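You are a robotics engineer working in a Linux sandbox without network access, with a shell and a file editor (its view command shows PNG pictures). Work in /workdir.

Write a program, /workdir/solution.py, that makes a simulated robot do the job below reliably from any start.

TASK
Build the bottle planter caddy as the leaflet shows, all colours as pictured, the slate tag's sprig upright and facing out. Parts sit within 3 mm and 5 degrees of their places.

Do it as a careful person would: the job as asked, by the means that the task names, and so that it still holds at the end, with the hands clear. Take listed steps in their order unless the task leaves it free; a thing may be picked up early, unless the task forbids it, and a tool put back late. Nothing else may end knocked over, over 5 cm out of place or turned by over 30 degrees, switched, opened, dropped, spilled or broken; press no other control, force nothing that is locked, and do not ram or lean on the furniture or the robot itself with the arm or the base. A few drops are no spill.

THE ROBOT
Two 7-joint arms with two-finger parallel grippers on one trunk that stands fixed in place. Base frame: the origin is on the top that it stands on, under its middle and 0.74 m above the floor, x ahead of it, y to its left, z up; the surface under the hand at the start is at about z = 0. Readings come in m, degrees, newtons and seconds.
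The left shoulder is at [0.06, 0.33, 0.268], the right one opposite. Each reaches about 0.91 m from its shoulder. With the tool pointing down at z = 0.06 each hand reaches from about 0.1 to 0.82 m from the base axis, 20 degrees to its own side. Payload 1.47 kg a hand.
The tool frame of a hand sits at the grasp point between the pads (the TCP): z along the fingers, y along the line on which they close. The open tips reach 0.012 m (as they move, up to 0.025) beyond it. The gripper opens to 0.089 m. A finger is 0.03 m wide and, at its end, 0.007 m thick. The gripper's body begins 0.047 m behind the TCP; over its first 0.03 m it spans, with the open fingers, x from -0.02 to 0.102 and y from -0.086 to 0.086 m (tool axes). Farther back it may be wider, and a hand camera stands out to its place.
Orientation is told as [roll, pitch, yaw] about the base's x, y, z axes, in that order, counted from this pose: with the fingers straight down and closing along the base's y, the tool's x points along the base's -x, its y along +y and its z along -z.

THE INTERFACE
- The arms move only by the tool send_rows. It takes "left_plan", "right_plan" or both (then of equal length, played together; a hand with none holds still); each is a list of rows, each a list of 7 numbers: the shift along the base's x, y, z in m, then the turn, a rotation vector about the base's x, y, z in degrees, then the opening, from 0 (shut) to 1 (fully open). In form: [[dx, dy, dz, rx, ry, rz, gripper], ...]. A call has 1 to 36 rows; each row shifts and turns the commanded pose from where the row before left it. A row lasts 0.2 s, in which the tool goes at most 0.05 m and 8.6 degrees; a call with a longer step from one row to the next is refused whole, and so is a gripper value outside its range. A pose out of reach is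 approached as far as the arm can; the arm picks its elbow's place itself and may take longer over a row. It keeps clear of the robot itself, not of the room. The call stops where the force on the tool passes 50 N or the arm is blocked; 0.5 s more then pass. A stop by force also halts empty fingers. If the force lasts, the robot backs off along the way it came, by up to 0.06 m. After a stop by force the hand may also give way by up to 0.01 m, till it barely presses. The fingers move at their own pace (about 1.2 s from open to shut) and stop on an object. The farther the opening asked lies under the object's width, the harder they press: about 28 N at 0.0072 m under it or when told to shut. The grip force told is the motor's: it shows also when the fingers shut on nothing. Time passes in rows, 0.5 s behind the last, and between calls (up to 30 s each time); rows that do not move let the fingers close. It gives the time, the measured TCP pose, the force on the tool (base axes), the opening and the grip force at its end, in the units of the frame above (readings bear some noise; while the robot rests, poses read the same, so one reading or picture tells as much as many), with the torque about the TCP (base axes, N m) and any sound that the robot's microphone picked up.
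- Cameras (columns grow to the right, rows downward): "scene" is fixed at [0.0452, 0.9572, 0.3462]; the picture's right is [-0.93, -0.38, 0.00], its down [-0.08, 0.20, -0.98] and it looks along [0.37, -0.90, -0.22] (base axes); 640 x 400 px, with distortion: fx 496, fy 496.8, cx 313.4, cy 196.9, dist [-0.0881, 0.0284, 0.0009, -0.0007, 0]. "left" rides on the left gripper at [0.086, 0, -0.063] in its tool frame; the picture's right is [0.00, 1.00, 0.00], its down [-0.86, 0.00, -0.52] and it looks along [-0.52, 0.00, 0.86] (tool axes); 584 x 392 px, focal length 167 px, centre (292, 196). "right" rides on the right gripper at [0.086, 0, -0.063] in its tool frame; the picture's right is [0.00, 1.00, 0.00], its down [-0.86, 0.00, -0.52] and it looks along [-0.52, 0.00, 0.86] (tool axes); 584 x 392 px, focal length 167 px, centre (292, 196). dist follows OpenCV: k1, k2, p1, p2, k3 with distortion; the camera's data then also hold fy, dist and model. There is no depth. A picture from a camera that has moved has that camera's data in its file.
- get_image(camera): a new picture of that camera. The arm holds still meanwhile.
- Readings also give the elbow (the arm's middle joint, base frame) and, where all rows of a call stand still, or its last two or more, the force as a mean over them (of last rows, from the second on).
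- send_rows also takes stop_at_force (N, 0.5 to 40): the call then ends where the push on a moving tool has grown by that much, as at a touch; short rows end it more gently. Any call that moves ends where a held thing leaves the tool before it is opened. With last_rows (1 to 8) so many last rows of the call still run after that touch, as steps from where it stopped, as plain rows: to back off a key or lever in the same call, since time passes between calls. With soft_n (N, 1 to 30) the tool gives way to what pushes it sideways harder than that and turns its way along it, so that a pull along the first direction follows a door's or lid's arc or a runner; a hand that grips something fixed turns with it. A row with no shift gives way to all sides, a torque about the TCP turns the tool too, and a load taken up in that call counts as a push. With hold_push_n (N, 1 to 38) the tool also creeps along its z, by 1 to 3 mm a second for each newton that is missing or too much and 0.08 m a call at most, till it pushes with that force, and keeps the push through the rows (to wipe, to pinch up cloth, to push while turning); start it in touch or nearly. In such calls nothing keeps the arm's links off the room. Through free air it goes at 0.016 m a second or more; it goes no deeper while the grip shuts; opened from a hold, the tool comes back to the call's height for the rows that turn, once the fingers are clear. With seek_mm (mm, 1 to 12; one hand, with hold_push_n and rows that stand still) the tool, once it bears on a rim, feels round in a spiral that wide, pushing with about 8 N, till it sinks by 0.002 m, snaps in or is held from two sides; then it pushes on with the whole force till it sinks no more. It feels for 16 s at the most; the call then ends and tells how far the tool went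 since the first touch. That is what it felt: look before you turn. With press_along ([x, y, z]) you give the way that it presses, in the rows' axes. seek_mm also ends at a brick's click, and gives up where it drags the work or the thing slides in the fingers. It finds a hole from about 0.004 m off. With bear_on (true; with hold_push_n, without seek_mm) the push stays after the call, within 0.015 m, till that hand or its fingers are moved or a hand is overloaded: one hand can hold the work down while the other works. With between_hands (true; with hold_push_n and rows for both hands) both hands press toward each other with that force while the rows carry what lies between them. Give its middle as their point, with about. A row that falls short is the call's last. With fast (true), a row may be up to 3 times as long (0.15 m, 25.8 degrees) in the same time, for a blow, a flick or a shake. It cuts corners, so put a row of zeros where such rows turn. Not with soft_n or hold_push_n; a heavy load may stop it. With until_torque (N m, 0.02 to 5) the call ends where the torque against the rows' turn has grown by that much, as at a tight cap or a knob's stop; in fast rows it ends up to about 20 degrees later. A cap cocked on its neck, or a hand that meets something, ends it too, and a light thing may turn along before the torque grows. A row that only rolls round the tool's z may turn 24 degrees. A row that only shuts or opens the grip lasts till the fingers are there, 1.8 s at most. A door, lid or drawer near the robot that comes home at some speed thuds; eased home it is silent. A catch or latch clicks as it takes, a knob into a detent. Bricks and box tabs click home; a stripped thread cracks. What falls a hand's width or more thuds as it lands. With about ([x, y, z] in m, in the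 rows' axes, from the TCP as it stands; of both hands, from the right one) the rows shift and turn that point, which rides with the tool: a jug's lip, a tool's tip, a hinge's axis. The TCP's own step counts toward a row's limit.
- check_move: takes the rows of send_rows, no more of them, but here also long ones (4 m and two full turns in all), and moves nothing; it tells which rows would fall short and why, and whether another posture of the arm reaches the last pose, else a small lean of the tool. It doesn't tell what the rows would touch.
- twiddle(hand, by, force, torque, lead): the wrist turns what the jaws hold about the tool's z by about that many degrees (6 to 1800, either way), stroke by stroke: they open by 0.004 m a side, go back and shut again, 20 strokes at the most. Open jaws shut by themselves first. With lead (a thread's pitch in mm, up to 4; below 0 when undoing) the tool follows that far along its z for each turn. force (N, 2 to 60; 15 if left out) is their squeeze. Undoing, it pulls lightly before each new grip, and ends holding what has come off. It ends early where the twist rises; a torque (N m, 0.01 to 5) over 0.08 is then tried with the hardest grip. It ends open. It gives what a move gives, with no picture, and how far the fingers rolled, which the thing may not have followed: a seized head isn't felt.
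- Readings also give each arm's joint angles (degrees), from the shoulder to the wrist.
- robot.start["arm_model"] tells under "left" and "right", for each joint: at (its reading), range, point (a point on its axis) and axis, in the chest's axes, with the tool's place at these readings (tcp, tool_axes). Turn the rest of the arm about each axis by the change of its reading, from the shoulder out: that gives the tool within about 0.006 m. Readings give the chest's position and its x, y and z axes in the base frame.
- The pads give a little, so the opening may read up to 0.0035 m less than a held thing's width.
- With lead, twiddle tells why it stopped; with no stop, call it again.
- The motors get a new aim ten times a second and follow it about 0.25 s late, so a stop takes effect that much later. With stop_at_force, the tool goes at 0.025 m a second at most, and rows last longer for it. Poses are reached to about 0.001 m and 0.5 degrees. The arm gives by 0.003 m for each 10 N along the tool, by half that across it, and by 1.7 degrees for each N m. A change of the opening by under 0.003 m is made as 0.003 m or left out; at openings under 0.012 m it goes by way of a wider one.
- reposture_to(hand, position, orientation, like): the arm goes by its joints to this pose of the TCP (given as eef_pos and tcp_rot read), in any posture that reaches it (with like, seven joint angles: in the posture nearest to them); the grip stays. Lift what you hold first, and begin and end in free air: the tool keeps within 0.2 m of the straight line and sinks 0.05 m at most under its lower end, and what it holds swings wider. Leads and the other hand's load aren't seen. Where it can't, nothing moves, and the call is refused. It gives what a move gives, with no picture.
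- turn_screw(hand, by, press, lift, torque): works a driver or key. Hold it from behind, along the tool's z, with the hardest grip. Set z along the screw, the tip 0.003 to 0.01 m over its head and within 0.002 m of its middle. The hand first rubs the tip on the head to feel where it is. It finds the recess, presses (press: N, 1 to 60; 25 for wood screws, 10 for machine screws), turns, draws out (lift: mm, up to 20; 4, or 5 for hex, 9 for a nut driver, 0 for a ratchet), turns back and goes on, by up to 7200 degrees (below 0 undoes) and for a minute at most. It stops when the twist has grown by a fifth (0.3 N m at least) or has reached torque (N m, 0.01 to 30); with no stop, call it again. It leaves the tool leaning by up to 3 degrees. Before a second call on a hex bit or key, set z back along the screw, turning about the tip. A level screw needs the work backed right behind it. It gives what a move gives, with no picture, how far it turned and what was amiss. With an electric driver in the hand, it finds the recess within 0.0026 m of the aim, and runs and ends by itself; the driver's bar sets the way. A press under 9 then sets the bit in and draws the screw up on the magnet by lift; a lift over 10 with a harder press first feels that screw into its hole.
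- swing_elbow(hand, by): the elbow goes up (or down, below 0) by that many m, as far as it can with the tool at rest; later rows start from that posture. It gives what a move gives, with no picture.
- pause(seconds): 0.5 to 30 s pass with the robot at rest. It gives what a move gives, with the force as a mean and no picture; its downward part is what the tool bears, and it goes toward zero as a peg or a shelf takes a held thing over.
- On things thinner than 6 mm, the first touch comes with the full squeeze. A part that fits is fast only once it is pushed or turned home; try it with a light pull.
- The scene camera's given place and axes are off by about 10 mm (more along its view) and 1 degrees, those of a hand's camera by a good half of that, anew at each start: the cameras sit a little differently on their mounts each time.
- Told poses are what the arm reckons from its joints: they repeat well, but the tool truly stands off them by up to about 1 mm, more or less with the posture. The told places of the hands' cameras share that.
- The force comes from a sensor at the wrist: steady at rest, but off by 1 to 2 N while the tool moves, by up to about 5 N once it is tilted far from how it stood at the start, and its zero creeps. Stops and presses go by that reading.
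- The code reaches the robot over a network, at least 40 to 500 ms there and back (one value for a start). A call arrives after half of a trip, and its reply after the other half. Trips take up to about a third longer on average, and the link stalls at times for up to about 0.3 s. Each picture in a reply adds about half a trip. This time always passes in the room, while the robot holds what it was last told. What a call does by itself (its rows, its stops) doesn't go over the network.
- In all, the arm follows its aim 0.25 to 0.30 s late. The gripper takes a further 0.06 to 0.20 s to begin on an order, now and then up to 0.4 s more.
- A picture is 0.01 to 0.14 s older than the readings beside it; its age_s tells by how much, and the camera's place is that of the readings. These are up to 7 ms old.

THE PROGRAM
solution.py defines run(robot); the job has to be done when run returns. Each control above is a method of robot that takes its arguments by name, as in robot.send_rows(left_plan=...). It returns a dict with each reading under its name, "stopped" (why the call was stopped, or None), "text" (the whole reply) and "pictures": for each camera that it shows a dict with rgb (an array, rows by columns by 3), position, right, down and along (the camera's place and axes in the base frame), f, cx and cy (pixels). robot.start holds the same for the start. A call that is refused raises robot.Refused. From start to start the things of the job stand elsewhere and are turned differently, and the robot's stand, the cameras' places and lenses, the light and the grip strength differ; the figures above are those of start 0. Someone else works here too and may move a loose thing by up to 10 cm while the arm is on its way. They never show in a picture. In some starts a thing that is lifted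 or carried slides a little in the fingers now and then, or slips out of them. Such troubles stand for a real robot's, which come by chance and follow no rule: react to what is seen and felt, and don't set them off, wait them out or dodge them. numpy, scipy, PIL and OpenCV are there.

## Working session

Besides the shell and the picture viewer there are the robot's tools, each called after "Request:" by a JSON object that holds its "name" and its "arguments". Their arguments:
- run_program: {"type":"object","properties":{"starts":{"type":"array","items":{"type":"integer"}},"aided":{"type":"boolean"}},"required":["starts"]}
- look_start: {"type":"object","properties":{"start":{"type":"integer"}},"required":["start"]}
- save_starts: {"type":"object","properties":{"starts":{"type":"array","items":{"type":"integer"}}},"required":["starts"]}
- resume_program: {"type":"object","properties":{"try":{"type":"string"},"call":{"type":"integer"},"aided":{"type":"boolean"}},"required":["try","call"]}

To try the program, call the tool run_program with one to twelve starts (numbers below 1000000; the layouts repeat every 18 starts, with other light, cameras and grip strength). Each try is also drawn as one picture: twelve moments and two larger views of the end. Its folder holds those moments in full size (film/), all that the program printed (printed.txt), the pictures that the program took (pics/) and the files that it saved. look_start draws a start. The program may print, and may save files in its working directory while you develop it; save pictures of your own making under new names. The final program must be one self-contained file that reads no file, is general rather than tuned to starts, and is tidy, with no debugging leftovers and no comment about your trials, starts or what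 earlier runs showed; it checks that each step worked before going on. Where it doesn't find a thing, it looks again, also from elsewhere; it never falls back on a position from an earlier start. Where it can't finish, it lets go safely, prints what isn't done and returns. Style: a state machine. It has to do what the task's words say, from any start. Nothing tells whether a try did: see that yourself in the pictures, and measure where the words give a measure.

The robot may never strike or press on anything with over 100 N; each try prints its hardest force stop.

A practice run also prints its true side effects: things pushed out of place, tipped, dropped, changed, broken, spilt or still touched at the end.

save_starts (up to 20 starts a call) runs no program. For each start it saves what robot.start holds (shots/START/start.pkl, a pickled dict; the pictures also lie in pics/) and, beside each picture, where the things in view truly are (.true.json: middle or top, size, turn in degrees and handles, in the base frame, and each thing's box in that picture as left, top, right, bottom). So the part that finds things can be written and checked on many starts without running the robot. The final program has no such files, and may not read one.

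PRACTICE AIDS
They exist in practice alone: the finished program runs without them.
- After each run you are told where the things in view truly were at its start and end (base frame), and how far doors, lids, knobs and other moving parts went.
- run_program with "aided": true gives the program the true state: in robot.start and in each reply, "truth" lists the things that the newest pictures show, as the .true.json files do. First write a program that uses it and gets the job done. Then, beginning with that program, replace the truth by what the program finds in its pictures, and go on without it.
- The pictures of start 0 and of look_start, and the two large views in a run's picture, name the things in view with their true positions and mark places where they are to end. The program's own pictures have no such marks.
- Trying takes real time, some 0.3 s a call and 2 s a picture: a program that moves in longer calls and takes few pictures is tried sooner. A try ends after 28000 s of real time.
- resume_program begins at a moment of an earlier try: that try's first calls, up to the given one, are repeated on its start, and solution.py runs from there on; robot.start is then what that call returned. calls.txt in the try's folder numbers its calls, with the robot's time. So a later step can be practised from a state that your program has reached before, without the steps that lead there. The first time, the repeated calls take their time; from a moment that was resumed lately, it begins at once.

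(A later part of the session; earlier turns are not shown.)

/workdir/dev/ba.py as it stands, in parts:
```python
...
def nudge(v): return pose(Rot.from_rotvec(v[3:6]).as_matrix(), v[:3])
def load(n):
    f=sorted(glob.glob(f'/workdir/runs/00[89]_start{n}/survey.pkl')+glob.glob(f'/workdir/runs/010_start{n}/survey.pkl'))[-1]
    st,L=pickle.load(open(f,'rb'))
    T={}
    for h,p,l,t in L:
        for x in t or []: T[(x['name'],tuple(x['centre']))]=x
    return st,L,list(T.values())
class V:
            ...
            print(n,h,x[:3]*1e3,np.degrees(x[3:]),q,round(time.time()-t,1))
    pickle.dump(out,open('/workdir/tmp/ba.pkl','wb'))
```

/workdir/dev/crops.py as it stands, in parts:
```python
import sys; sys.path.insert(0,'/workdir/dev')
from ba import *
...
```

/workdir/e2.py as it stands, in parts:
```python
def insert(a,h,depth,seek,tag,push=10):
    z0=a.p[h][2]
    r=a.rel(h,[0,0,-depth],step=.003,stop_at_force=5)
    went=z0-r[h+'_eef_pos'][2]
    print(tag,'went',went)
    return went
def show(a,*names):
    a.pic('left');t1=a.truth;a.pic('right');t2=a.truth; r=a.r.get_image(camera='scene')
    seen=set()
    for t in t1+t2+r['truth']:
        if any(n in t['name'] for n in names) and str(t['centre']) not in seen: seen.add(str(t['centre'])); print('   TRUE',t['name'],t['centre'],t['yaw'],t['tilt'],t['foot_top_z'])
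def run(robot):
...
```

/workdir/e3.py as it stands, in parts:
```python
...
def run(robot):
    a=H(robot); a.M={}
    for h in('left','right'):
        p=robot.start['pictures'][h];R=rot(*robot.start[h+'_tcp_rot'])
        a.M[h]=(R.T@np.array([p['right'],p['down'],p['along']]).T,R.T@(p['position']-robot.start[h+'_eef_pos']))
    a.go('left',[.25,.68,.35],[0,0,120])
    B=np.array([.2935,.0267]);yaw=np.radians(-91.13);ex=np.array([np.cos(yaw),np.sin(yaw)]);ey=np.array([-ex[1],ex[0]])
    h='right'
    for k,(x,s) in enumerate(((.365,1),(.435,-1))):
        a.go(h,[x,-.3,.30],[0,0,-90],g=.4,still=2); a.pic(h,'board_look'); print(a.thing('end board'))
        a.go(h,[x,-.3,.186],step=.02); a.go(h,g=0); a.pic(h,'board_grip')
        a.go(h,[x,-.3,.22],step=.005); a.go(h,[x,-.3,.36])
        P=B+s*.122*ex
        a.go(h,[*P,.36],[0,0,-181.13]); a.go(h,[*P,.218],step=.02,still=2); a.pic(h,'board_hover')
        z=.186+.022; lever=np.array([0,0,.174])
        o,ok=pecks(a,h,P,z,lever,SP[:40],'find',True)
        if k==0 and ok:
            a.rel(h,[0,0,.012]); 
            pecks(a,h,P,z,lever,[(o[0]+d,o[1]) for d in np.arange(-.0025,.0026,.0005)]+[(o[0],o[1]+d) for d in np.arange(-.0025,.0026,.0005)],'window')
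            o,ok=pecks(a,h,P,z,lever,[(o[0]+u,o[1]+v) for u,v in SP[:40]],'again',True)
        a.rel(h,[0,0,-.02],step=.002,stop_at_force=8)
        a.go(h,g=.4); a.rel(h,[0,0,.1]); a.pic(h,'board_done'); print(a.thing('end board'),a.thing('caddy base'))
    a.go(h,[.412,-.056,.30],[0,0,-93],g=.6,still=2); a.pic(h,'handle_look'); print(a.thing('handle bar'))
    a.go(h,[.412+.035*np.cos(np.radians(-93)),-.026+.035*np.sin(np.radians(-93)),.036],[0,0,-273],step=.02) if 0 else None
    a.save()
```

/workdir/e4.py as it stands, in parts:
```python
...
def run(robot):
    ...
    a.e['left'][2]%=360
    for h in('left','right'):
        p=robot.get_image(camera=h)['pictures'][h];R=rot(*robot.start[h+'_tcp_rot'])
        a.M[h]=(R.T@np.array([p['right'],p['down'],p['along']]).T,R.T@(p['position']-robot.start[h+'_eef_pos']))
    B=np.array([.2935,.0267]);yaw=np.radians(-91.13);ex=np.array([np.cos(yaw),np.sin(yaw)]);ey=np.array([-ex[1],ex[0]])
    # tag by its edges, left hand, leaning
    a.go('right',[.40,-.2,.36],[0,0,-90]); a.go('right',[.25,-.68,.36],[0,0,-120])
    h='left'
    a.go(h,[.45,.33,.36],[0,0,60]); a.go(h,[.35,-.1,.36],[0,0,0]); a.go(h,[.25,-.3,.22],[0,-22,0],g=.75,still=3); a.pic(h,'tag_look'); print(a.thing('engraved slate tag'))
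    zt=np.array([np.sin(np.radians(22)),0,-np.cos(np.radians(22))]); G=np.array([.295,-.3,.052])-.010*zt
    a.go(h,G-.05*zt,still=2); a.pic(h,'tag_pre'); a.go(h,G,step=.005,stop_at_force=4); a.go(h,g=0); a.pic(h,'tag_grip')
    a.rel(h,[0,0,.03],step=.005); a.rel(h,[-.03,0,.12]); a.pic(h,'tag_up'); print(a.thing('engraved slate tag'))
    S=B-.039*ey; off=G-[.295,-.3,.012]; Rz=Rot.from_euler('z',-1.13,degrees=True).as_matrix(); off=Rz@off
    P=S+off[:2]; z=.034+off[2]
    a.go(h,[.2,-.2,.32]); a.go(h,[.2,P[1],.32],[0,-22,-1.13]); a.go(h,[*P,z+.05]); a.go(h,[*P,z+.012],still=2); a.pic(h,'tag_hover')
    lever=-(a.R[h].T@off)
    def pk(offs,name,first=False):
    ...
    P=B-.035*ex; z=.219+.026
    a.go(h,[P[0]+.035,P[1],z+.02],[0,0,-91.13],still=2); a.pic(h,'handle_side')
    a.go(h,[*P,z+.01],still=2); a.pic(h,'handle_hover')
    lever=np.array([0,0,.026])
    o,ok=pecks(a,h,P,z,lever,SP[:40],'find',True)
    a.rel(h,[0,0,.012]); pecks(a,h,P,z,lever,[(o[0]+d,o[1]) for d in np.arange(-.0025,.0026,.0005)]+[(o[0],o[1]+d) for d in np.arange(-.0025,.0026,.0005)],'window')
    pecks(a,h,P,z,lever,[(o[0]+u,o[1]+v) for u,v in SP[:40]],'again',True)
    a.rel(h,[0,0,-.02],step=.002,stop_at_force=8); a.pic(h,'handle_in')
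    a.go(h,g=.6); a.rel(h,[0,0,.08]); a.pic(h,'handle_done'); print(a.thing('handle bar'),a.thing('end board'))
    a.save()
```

View /workdir/tmp/a.png

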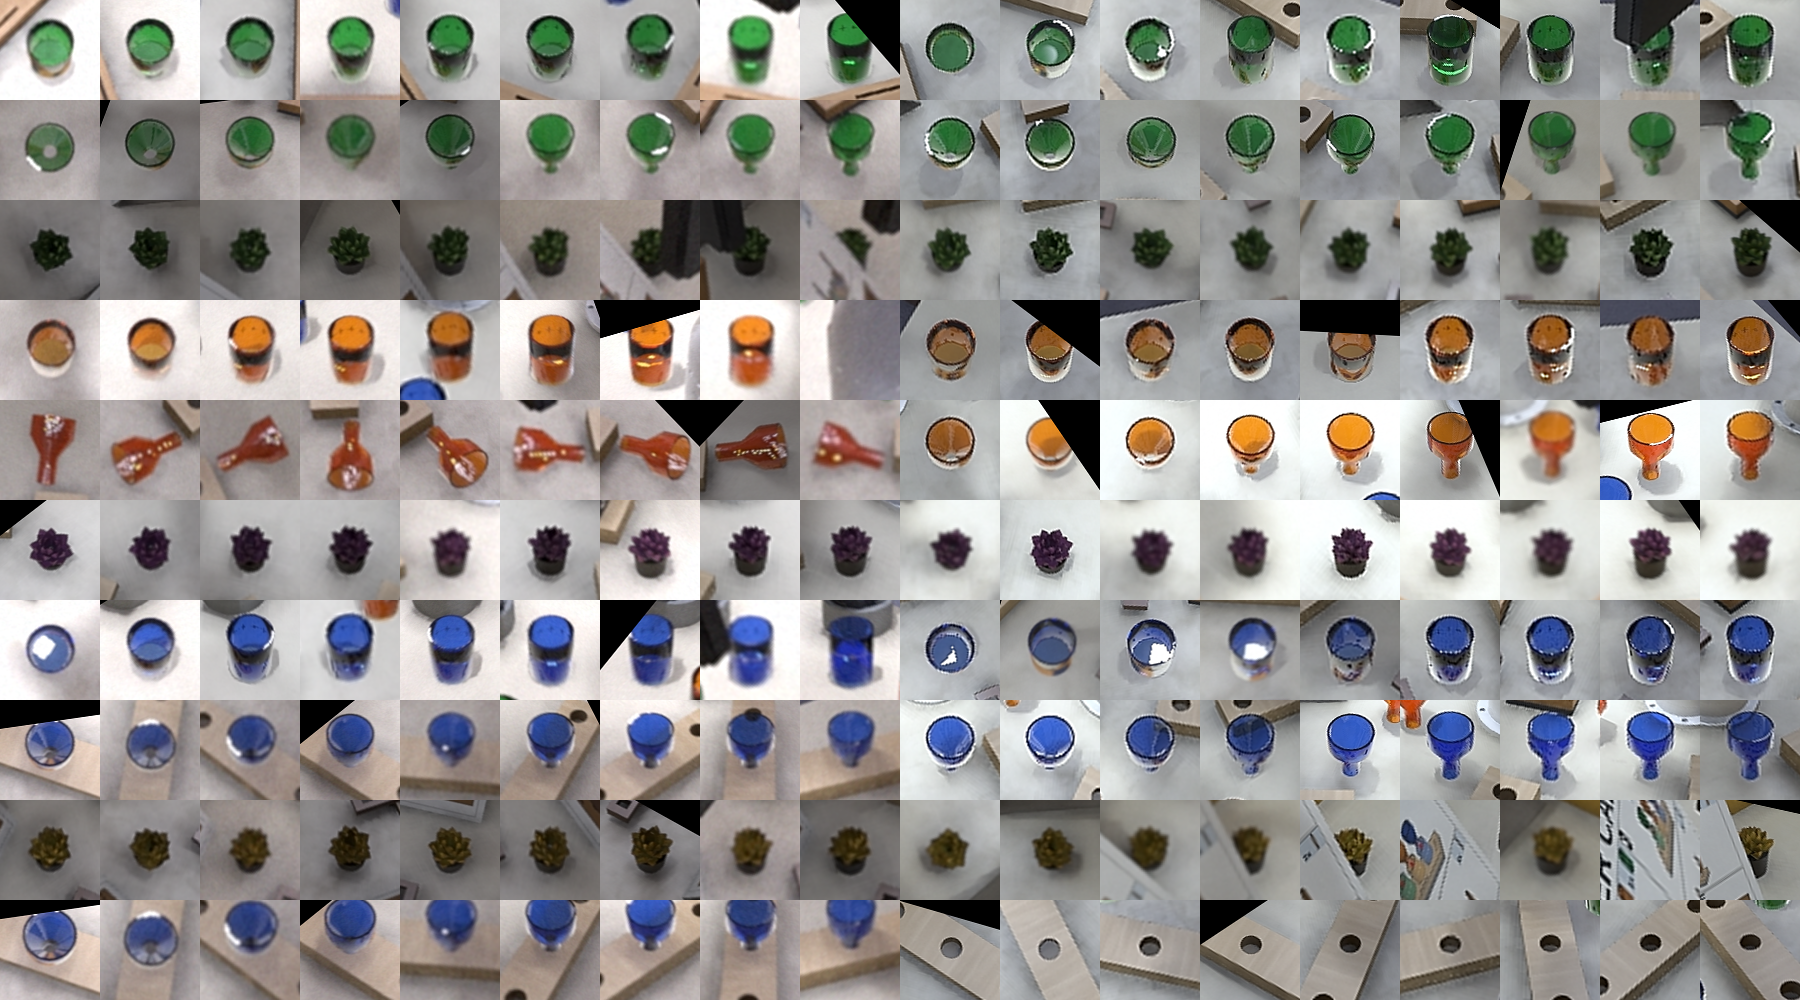

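```bash
cd /workdir && python3 -c "import matplotlib; print(matplotlib.__version__)"; cat > dev/colstat.py <<'EOF'
import sys; sys.path.insert(0,'/workdir/dev')
from ba import *
cal=pickle.load(open('/workdir/tmp/ba.pkl','rb'))
rng=np.random.default_rng(0)
S={}
def samp(v,P):
    q=(P-v.T[:3,3])@v.T[:3,:3]@v.K.T;u=np.round(q[:,:2]/q[:,2:]).astype(int)
    ok=(q[:,2]>0)&(u[:,0]>=0)&(u[:,0]<584)&(u[:,1]>=0)&(u[:,1]<235)
    return v.lin[u[ok,1],u[ok,0]]
for n in range(15):
    st,L,T=load(n);Vs=[V(h,p) for h,p,l,_ in L]
    for v in Vs:
        v.T=v.told@nudge(cal[n,v.h]);v.lin=(cv2.GaussianBlur(v.rgb,(0,0),.7)/255.)**2.2+.002
        P=np.c_[rng.uniform(.05,.5,3000),v.T[1,3]+rng.uniform(-.3,.3,3000),np.zeros(3000)]
        c=samp(v,P);v.tab=c
    for h in('left','right'):
        W=[]
        for v in Vs:
            if v.h==h and len(v.tab)>200:
                c=v.tab;c=c[(c[:,1]>np.percentile(c[:,1],55))&(c.max(1)<.95)]
                if len(c)>20: W.append(np.median(np.log(c/c[:,1:2]),0))
        w=np.median(W,0);print(n,h,w,np.std(W,0),[round(float(np.percentile(v.tab[:,1],70)),2) for v in Vs if v.h==h and len(v.tab)>200][:9])
        for v in Vs:
            if v.h==h: v.lin=v.lin/np.exp(w)
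    for t in T:
        nm=t['name'];c=np.array(t['centre']);sz=np.array(t['size']);R=Rot.from_euler('z',t['yaw'],degrees=True).as_matrix()
        U=rng.uniform(-1,1,(40,3))
        if 'bottle' in nm and 'rack' not in nm: P=c+U*[.014,.014,0]+[0,0,(t['foot_top_z'][1]-c[2])*(t['tilt']<10)];key=nm.split()[0]+' glass'
        elif 'succ' in nm: P=c+U*[.012,.012,.003]+[0,0,.02];key=nm
        elif nm=='caddy base': P=c+(U*[.12,.004,0]+[0,.044,.017])@R.T;key='base'
        elif nm=='end board': P=c+(U*[.002,.015,.06])@R.T;key='board'
        elif nm=='handle bar': P=c+(U*[.1,.008,0]+[0,0,.007])@R.T;key='handle'
        elif 'slate tag' in nm: P=c+(U*[.025,0,.008]+[0,0,.012])@R.T;key='tag'
        else: continue
        for v in Vs:
            if np.linalg.norm(v.T[:2,3]-c[:2])<.3:
                lv=np.percentile(samp(v,np.c_[c[:2]+rng.uniform(-.12,.12,(300,2)),np.zeros(300)])[:,1].tolist()+[.01],75)
                x=samp(v,P)
                if len(x)>20: S.setdefault(key,[]).append(np.median(x,0)/lv)
im=np.full((800,1600,3),255,np.uint8)
for i,(k,x) in enumerate(S.items()):
    x=np.array(x);l=np.log(x);f=np.c_[l[:,0]-l[:,1],l[:,2]-l[:,1],l.max(1)]
    print(k,len(x),np.percentile(f,[10,50,90],axis=0).T.round(2).tolist())
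    col=cv2.applyColorMap(np.uint8([[i*25]]),cv2.COLORMAP_TURBO)[0,0].tolist()
    for a in f:
        cv2.circle(im,(int(400+a[0]*110),int(400-a[1]*110)),2,col,-1)
        cv2.circle(im,(int(1200+np.arctan2(a[1],a[0])*120),int(100-a[2]*150)),2,col,-1)
    cv2.putText(im,k,(5,20+i*20),0,.6,col,2)
cv2.imwrite('/workdir/tmp/a.png',im)
EOF
python3 dev/colstat.py 2>&1 | cut -c1-150 | awk 'NR<=8 || NR>30'
```

```text
0 left [ 0.21  0.   -0.19] [0.01 0.   0.16] [0.68, 0.54, 0.5, 0.54, 0.56, 0.32, 0.51, 0.05, 0.05]
0 right [ 0.14  0.   -0.2 ] [0.01 0.   0.02] [0.44, 0.53, 0.61, 0.35, 0.66, 0.54, 0.46, 0.39, 0.43]
Traceback (most recent call last):
  File "/workdir/dev/colstat.py", line 26, in <module>
    nm=t['name'];c=np.array(t['centre']);sz=np.array(t['size']);R=Rot.from_euler('z',t['yaw'],degrees=True).as_matrix()
                                                     ~^^^^^^^^
KeyError: 'size'Traceback (most recent call last):
  File "<string>", line 1, in <module>
    import matplotlib; print(matplotlib.__version__)
    ^^^^^^^^^^^^^^^^^
ModuleNotFoundError: No module named 'matplotlib'
```

View /workdir/tmp/a.png

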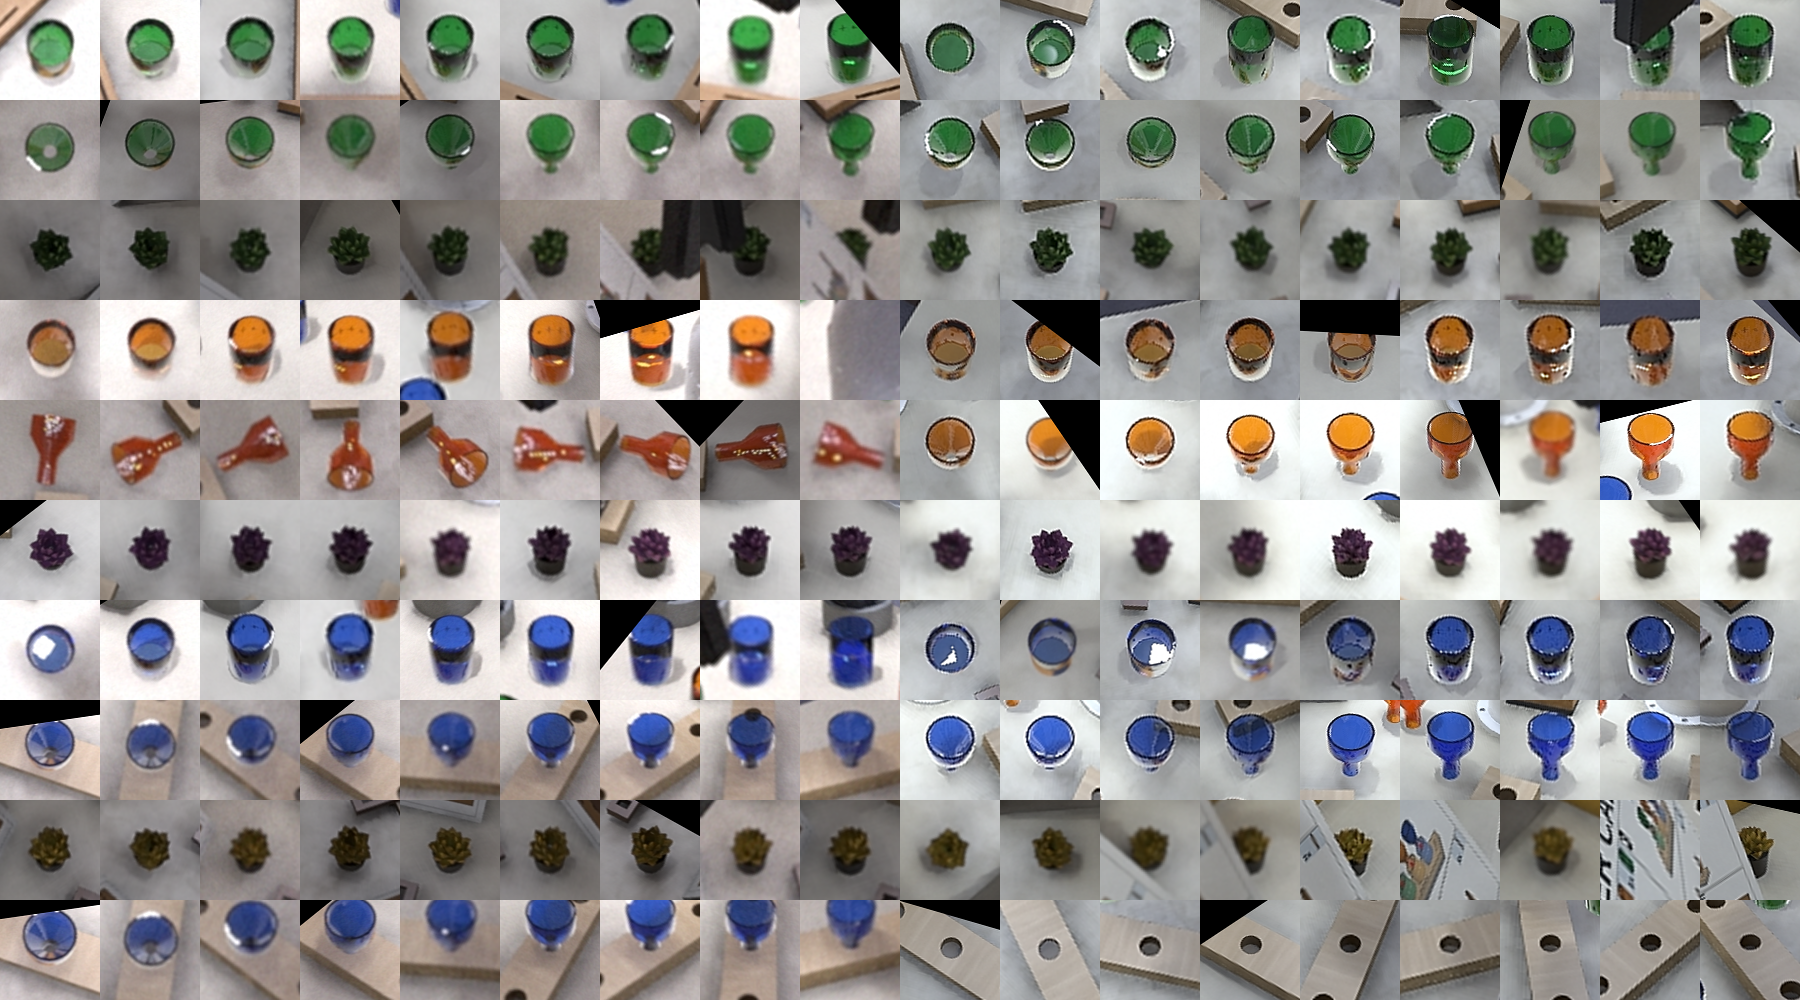

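```bash
cd /workdir && sed -i "s/for x in t or \[\]: T\[(x\['name'\],tuple(x\['centre'\]))\]=x/for x in t or []:\n            if 'size' in x and 'centre' in x: T[(x['name'],tuple(x['centre']))]=x/" dev/ba.py && python3 dev/colstat.py 2>&1 | cut -c1-150 | awk 'NR<=10 || NR>30'
```

```text
0 left [ 0.21  0.   -0.19] [0.01 0.   0.16] [0.68, 0.54, 0.5, 0.54, 0.56, 0.32, 0.51, 0.05, 0.05]
0 right [ 0.14  0.   -0.2 ] [0.01 0.   0.02] [0.44, 0.53, 0.61, 0.35, 0.66, 0.54, 0.46, 0.39, 0.43]
1 left [ 0.08  0.   -0.09] [0.   0.   0.17] [0.41, 0.3, 0.4, 0.29, 0.27, 0.23, 0.29, 0.03, 0.03]
1 right [ 0.09  0.   -0.12] [0.   0.   0.01] [0.36, 0.33, 0.3, 0.3, 0.37, 0.19, 0.24, 0.27, 0.34]
2 left [ 0.15  0.   -0.02] [0.01 0.   0.15] [0.36, 0.32, 0.35, 0.38, 0.27, 0.26, 0.28, 0.03, 0.03]
2 right [ 0.14  0.   -0.1 ] [0.01 0.   0.03] [0.34, 0.32, 0.26, 0.29, 0.39, 0.18, 0.24, 0.2, 0.25]
3 left [-0.04  0.    0.01] [0.   0.   0.13] [0.42, 0.48, 0.59, 0.54, 0.4, 0.43, 0.51, 0.06, 0.04]
3 right [-0.01  0.   -0.05] [0.01 0.   0.01] [0.47, 0.5, 0.41, 0.46, 0.65, 0.42, 0.54, 0.39, 0.44]
4 left [ 0.06  0.   -0.01] [0.   0.   0.02] [0.4, 0.42, 0.39, 0.37, 0.43, 0.42, 0.55, 0.38, 0.42]
4 right [ 0.13  0.   -0.06] [0.   0.   0.01] [0.38, 0.34, 0.3, 0.3, 0.45, 0.35, 0.38, 0.28, 0.37]
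base 140 [[0.29, 0.33, 0.38], [-0.38, -0.25, -0.16], [-0.21, 0.01, 0.25]]
green glass 196 [[-2.22, -1.81, -0.99], [-1.83, -1.49, -0.8], [-1.56, -1.1, -0.84]]
green succulent 110 [[-0.67, -0.58, -0.47], [-1.44, -1.14, -0.96], [-3.29, -2.85, -2.38]]
amber glass 197 [[0.72, 1.12, 1.25], [-2.76, -1.79, -0.94], [-0.7, -0.35, -0.11]]
purple succulent 96 [[0.8, 0.97, 1.12], [0.69, 0.89, 1.04], [-3.48, -3.23, -2.84]]
blue glass 179 [[-1.09, -0.86, -0.46], [0.95, 1.53, 1.66], [-0.83, -0.48, -0.24]]
yellow succulent 112 [[0.39, 0.47, 0.55], [-2.28, -1.79, -1.48], [-2.46, -2.08, -1.78]]
board 246 [[0.52, 0.65, 0.82], [-1.22, -0.9, -0.65], [-1.58, -1.1, -0.65]]
handle 148 [[0.11, 0.19, 0.34], [-0.0, 0.14, 0.25], [-0.97, -0.57, -0.19]]
tag 104 [[-0.03, 0.05, 0.61], [-0.78, 0.13, 0.23], [-3.17, -1.86, -1.28]]
```

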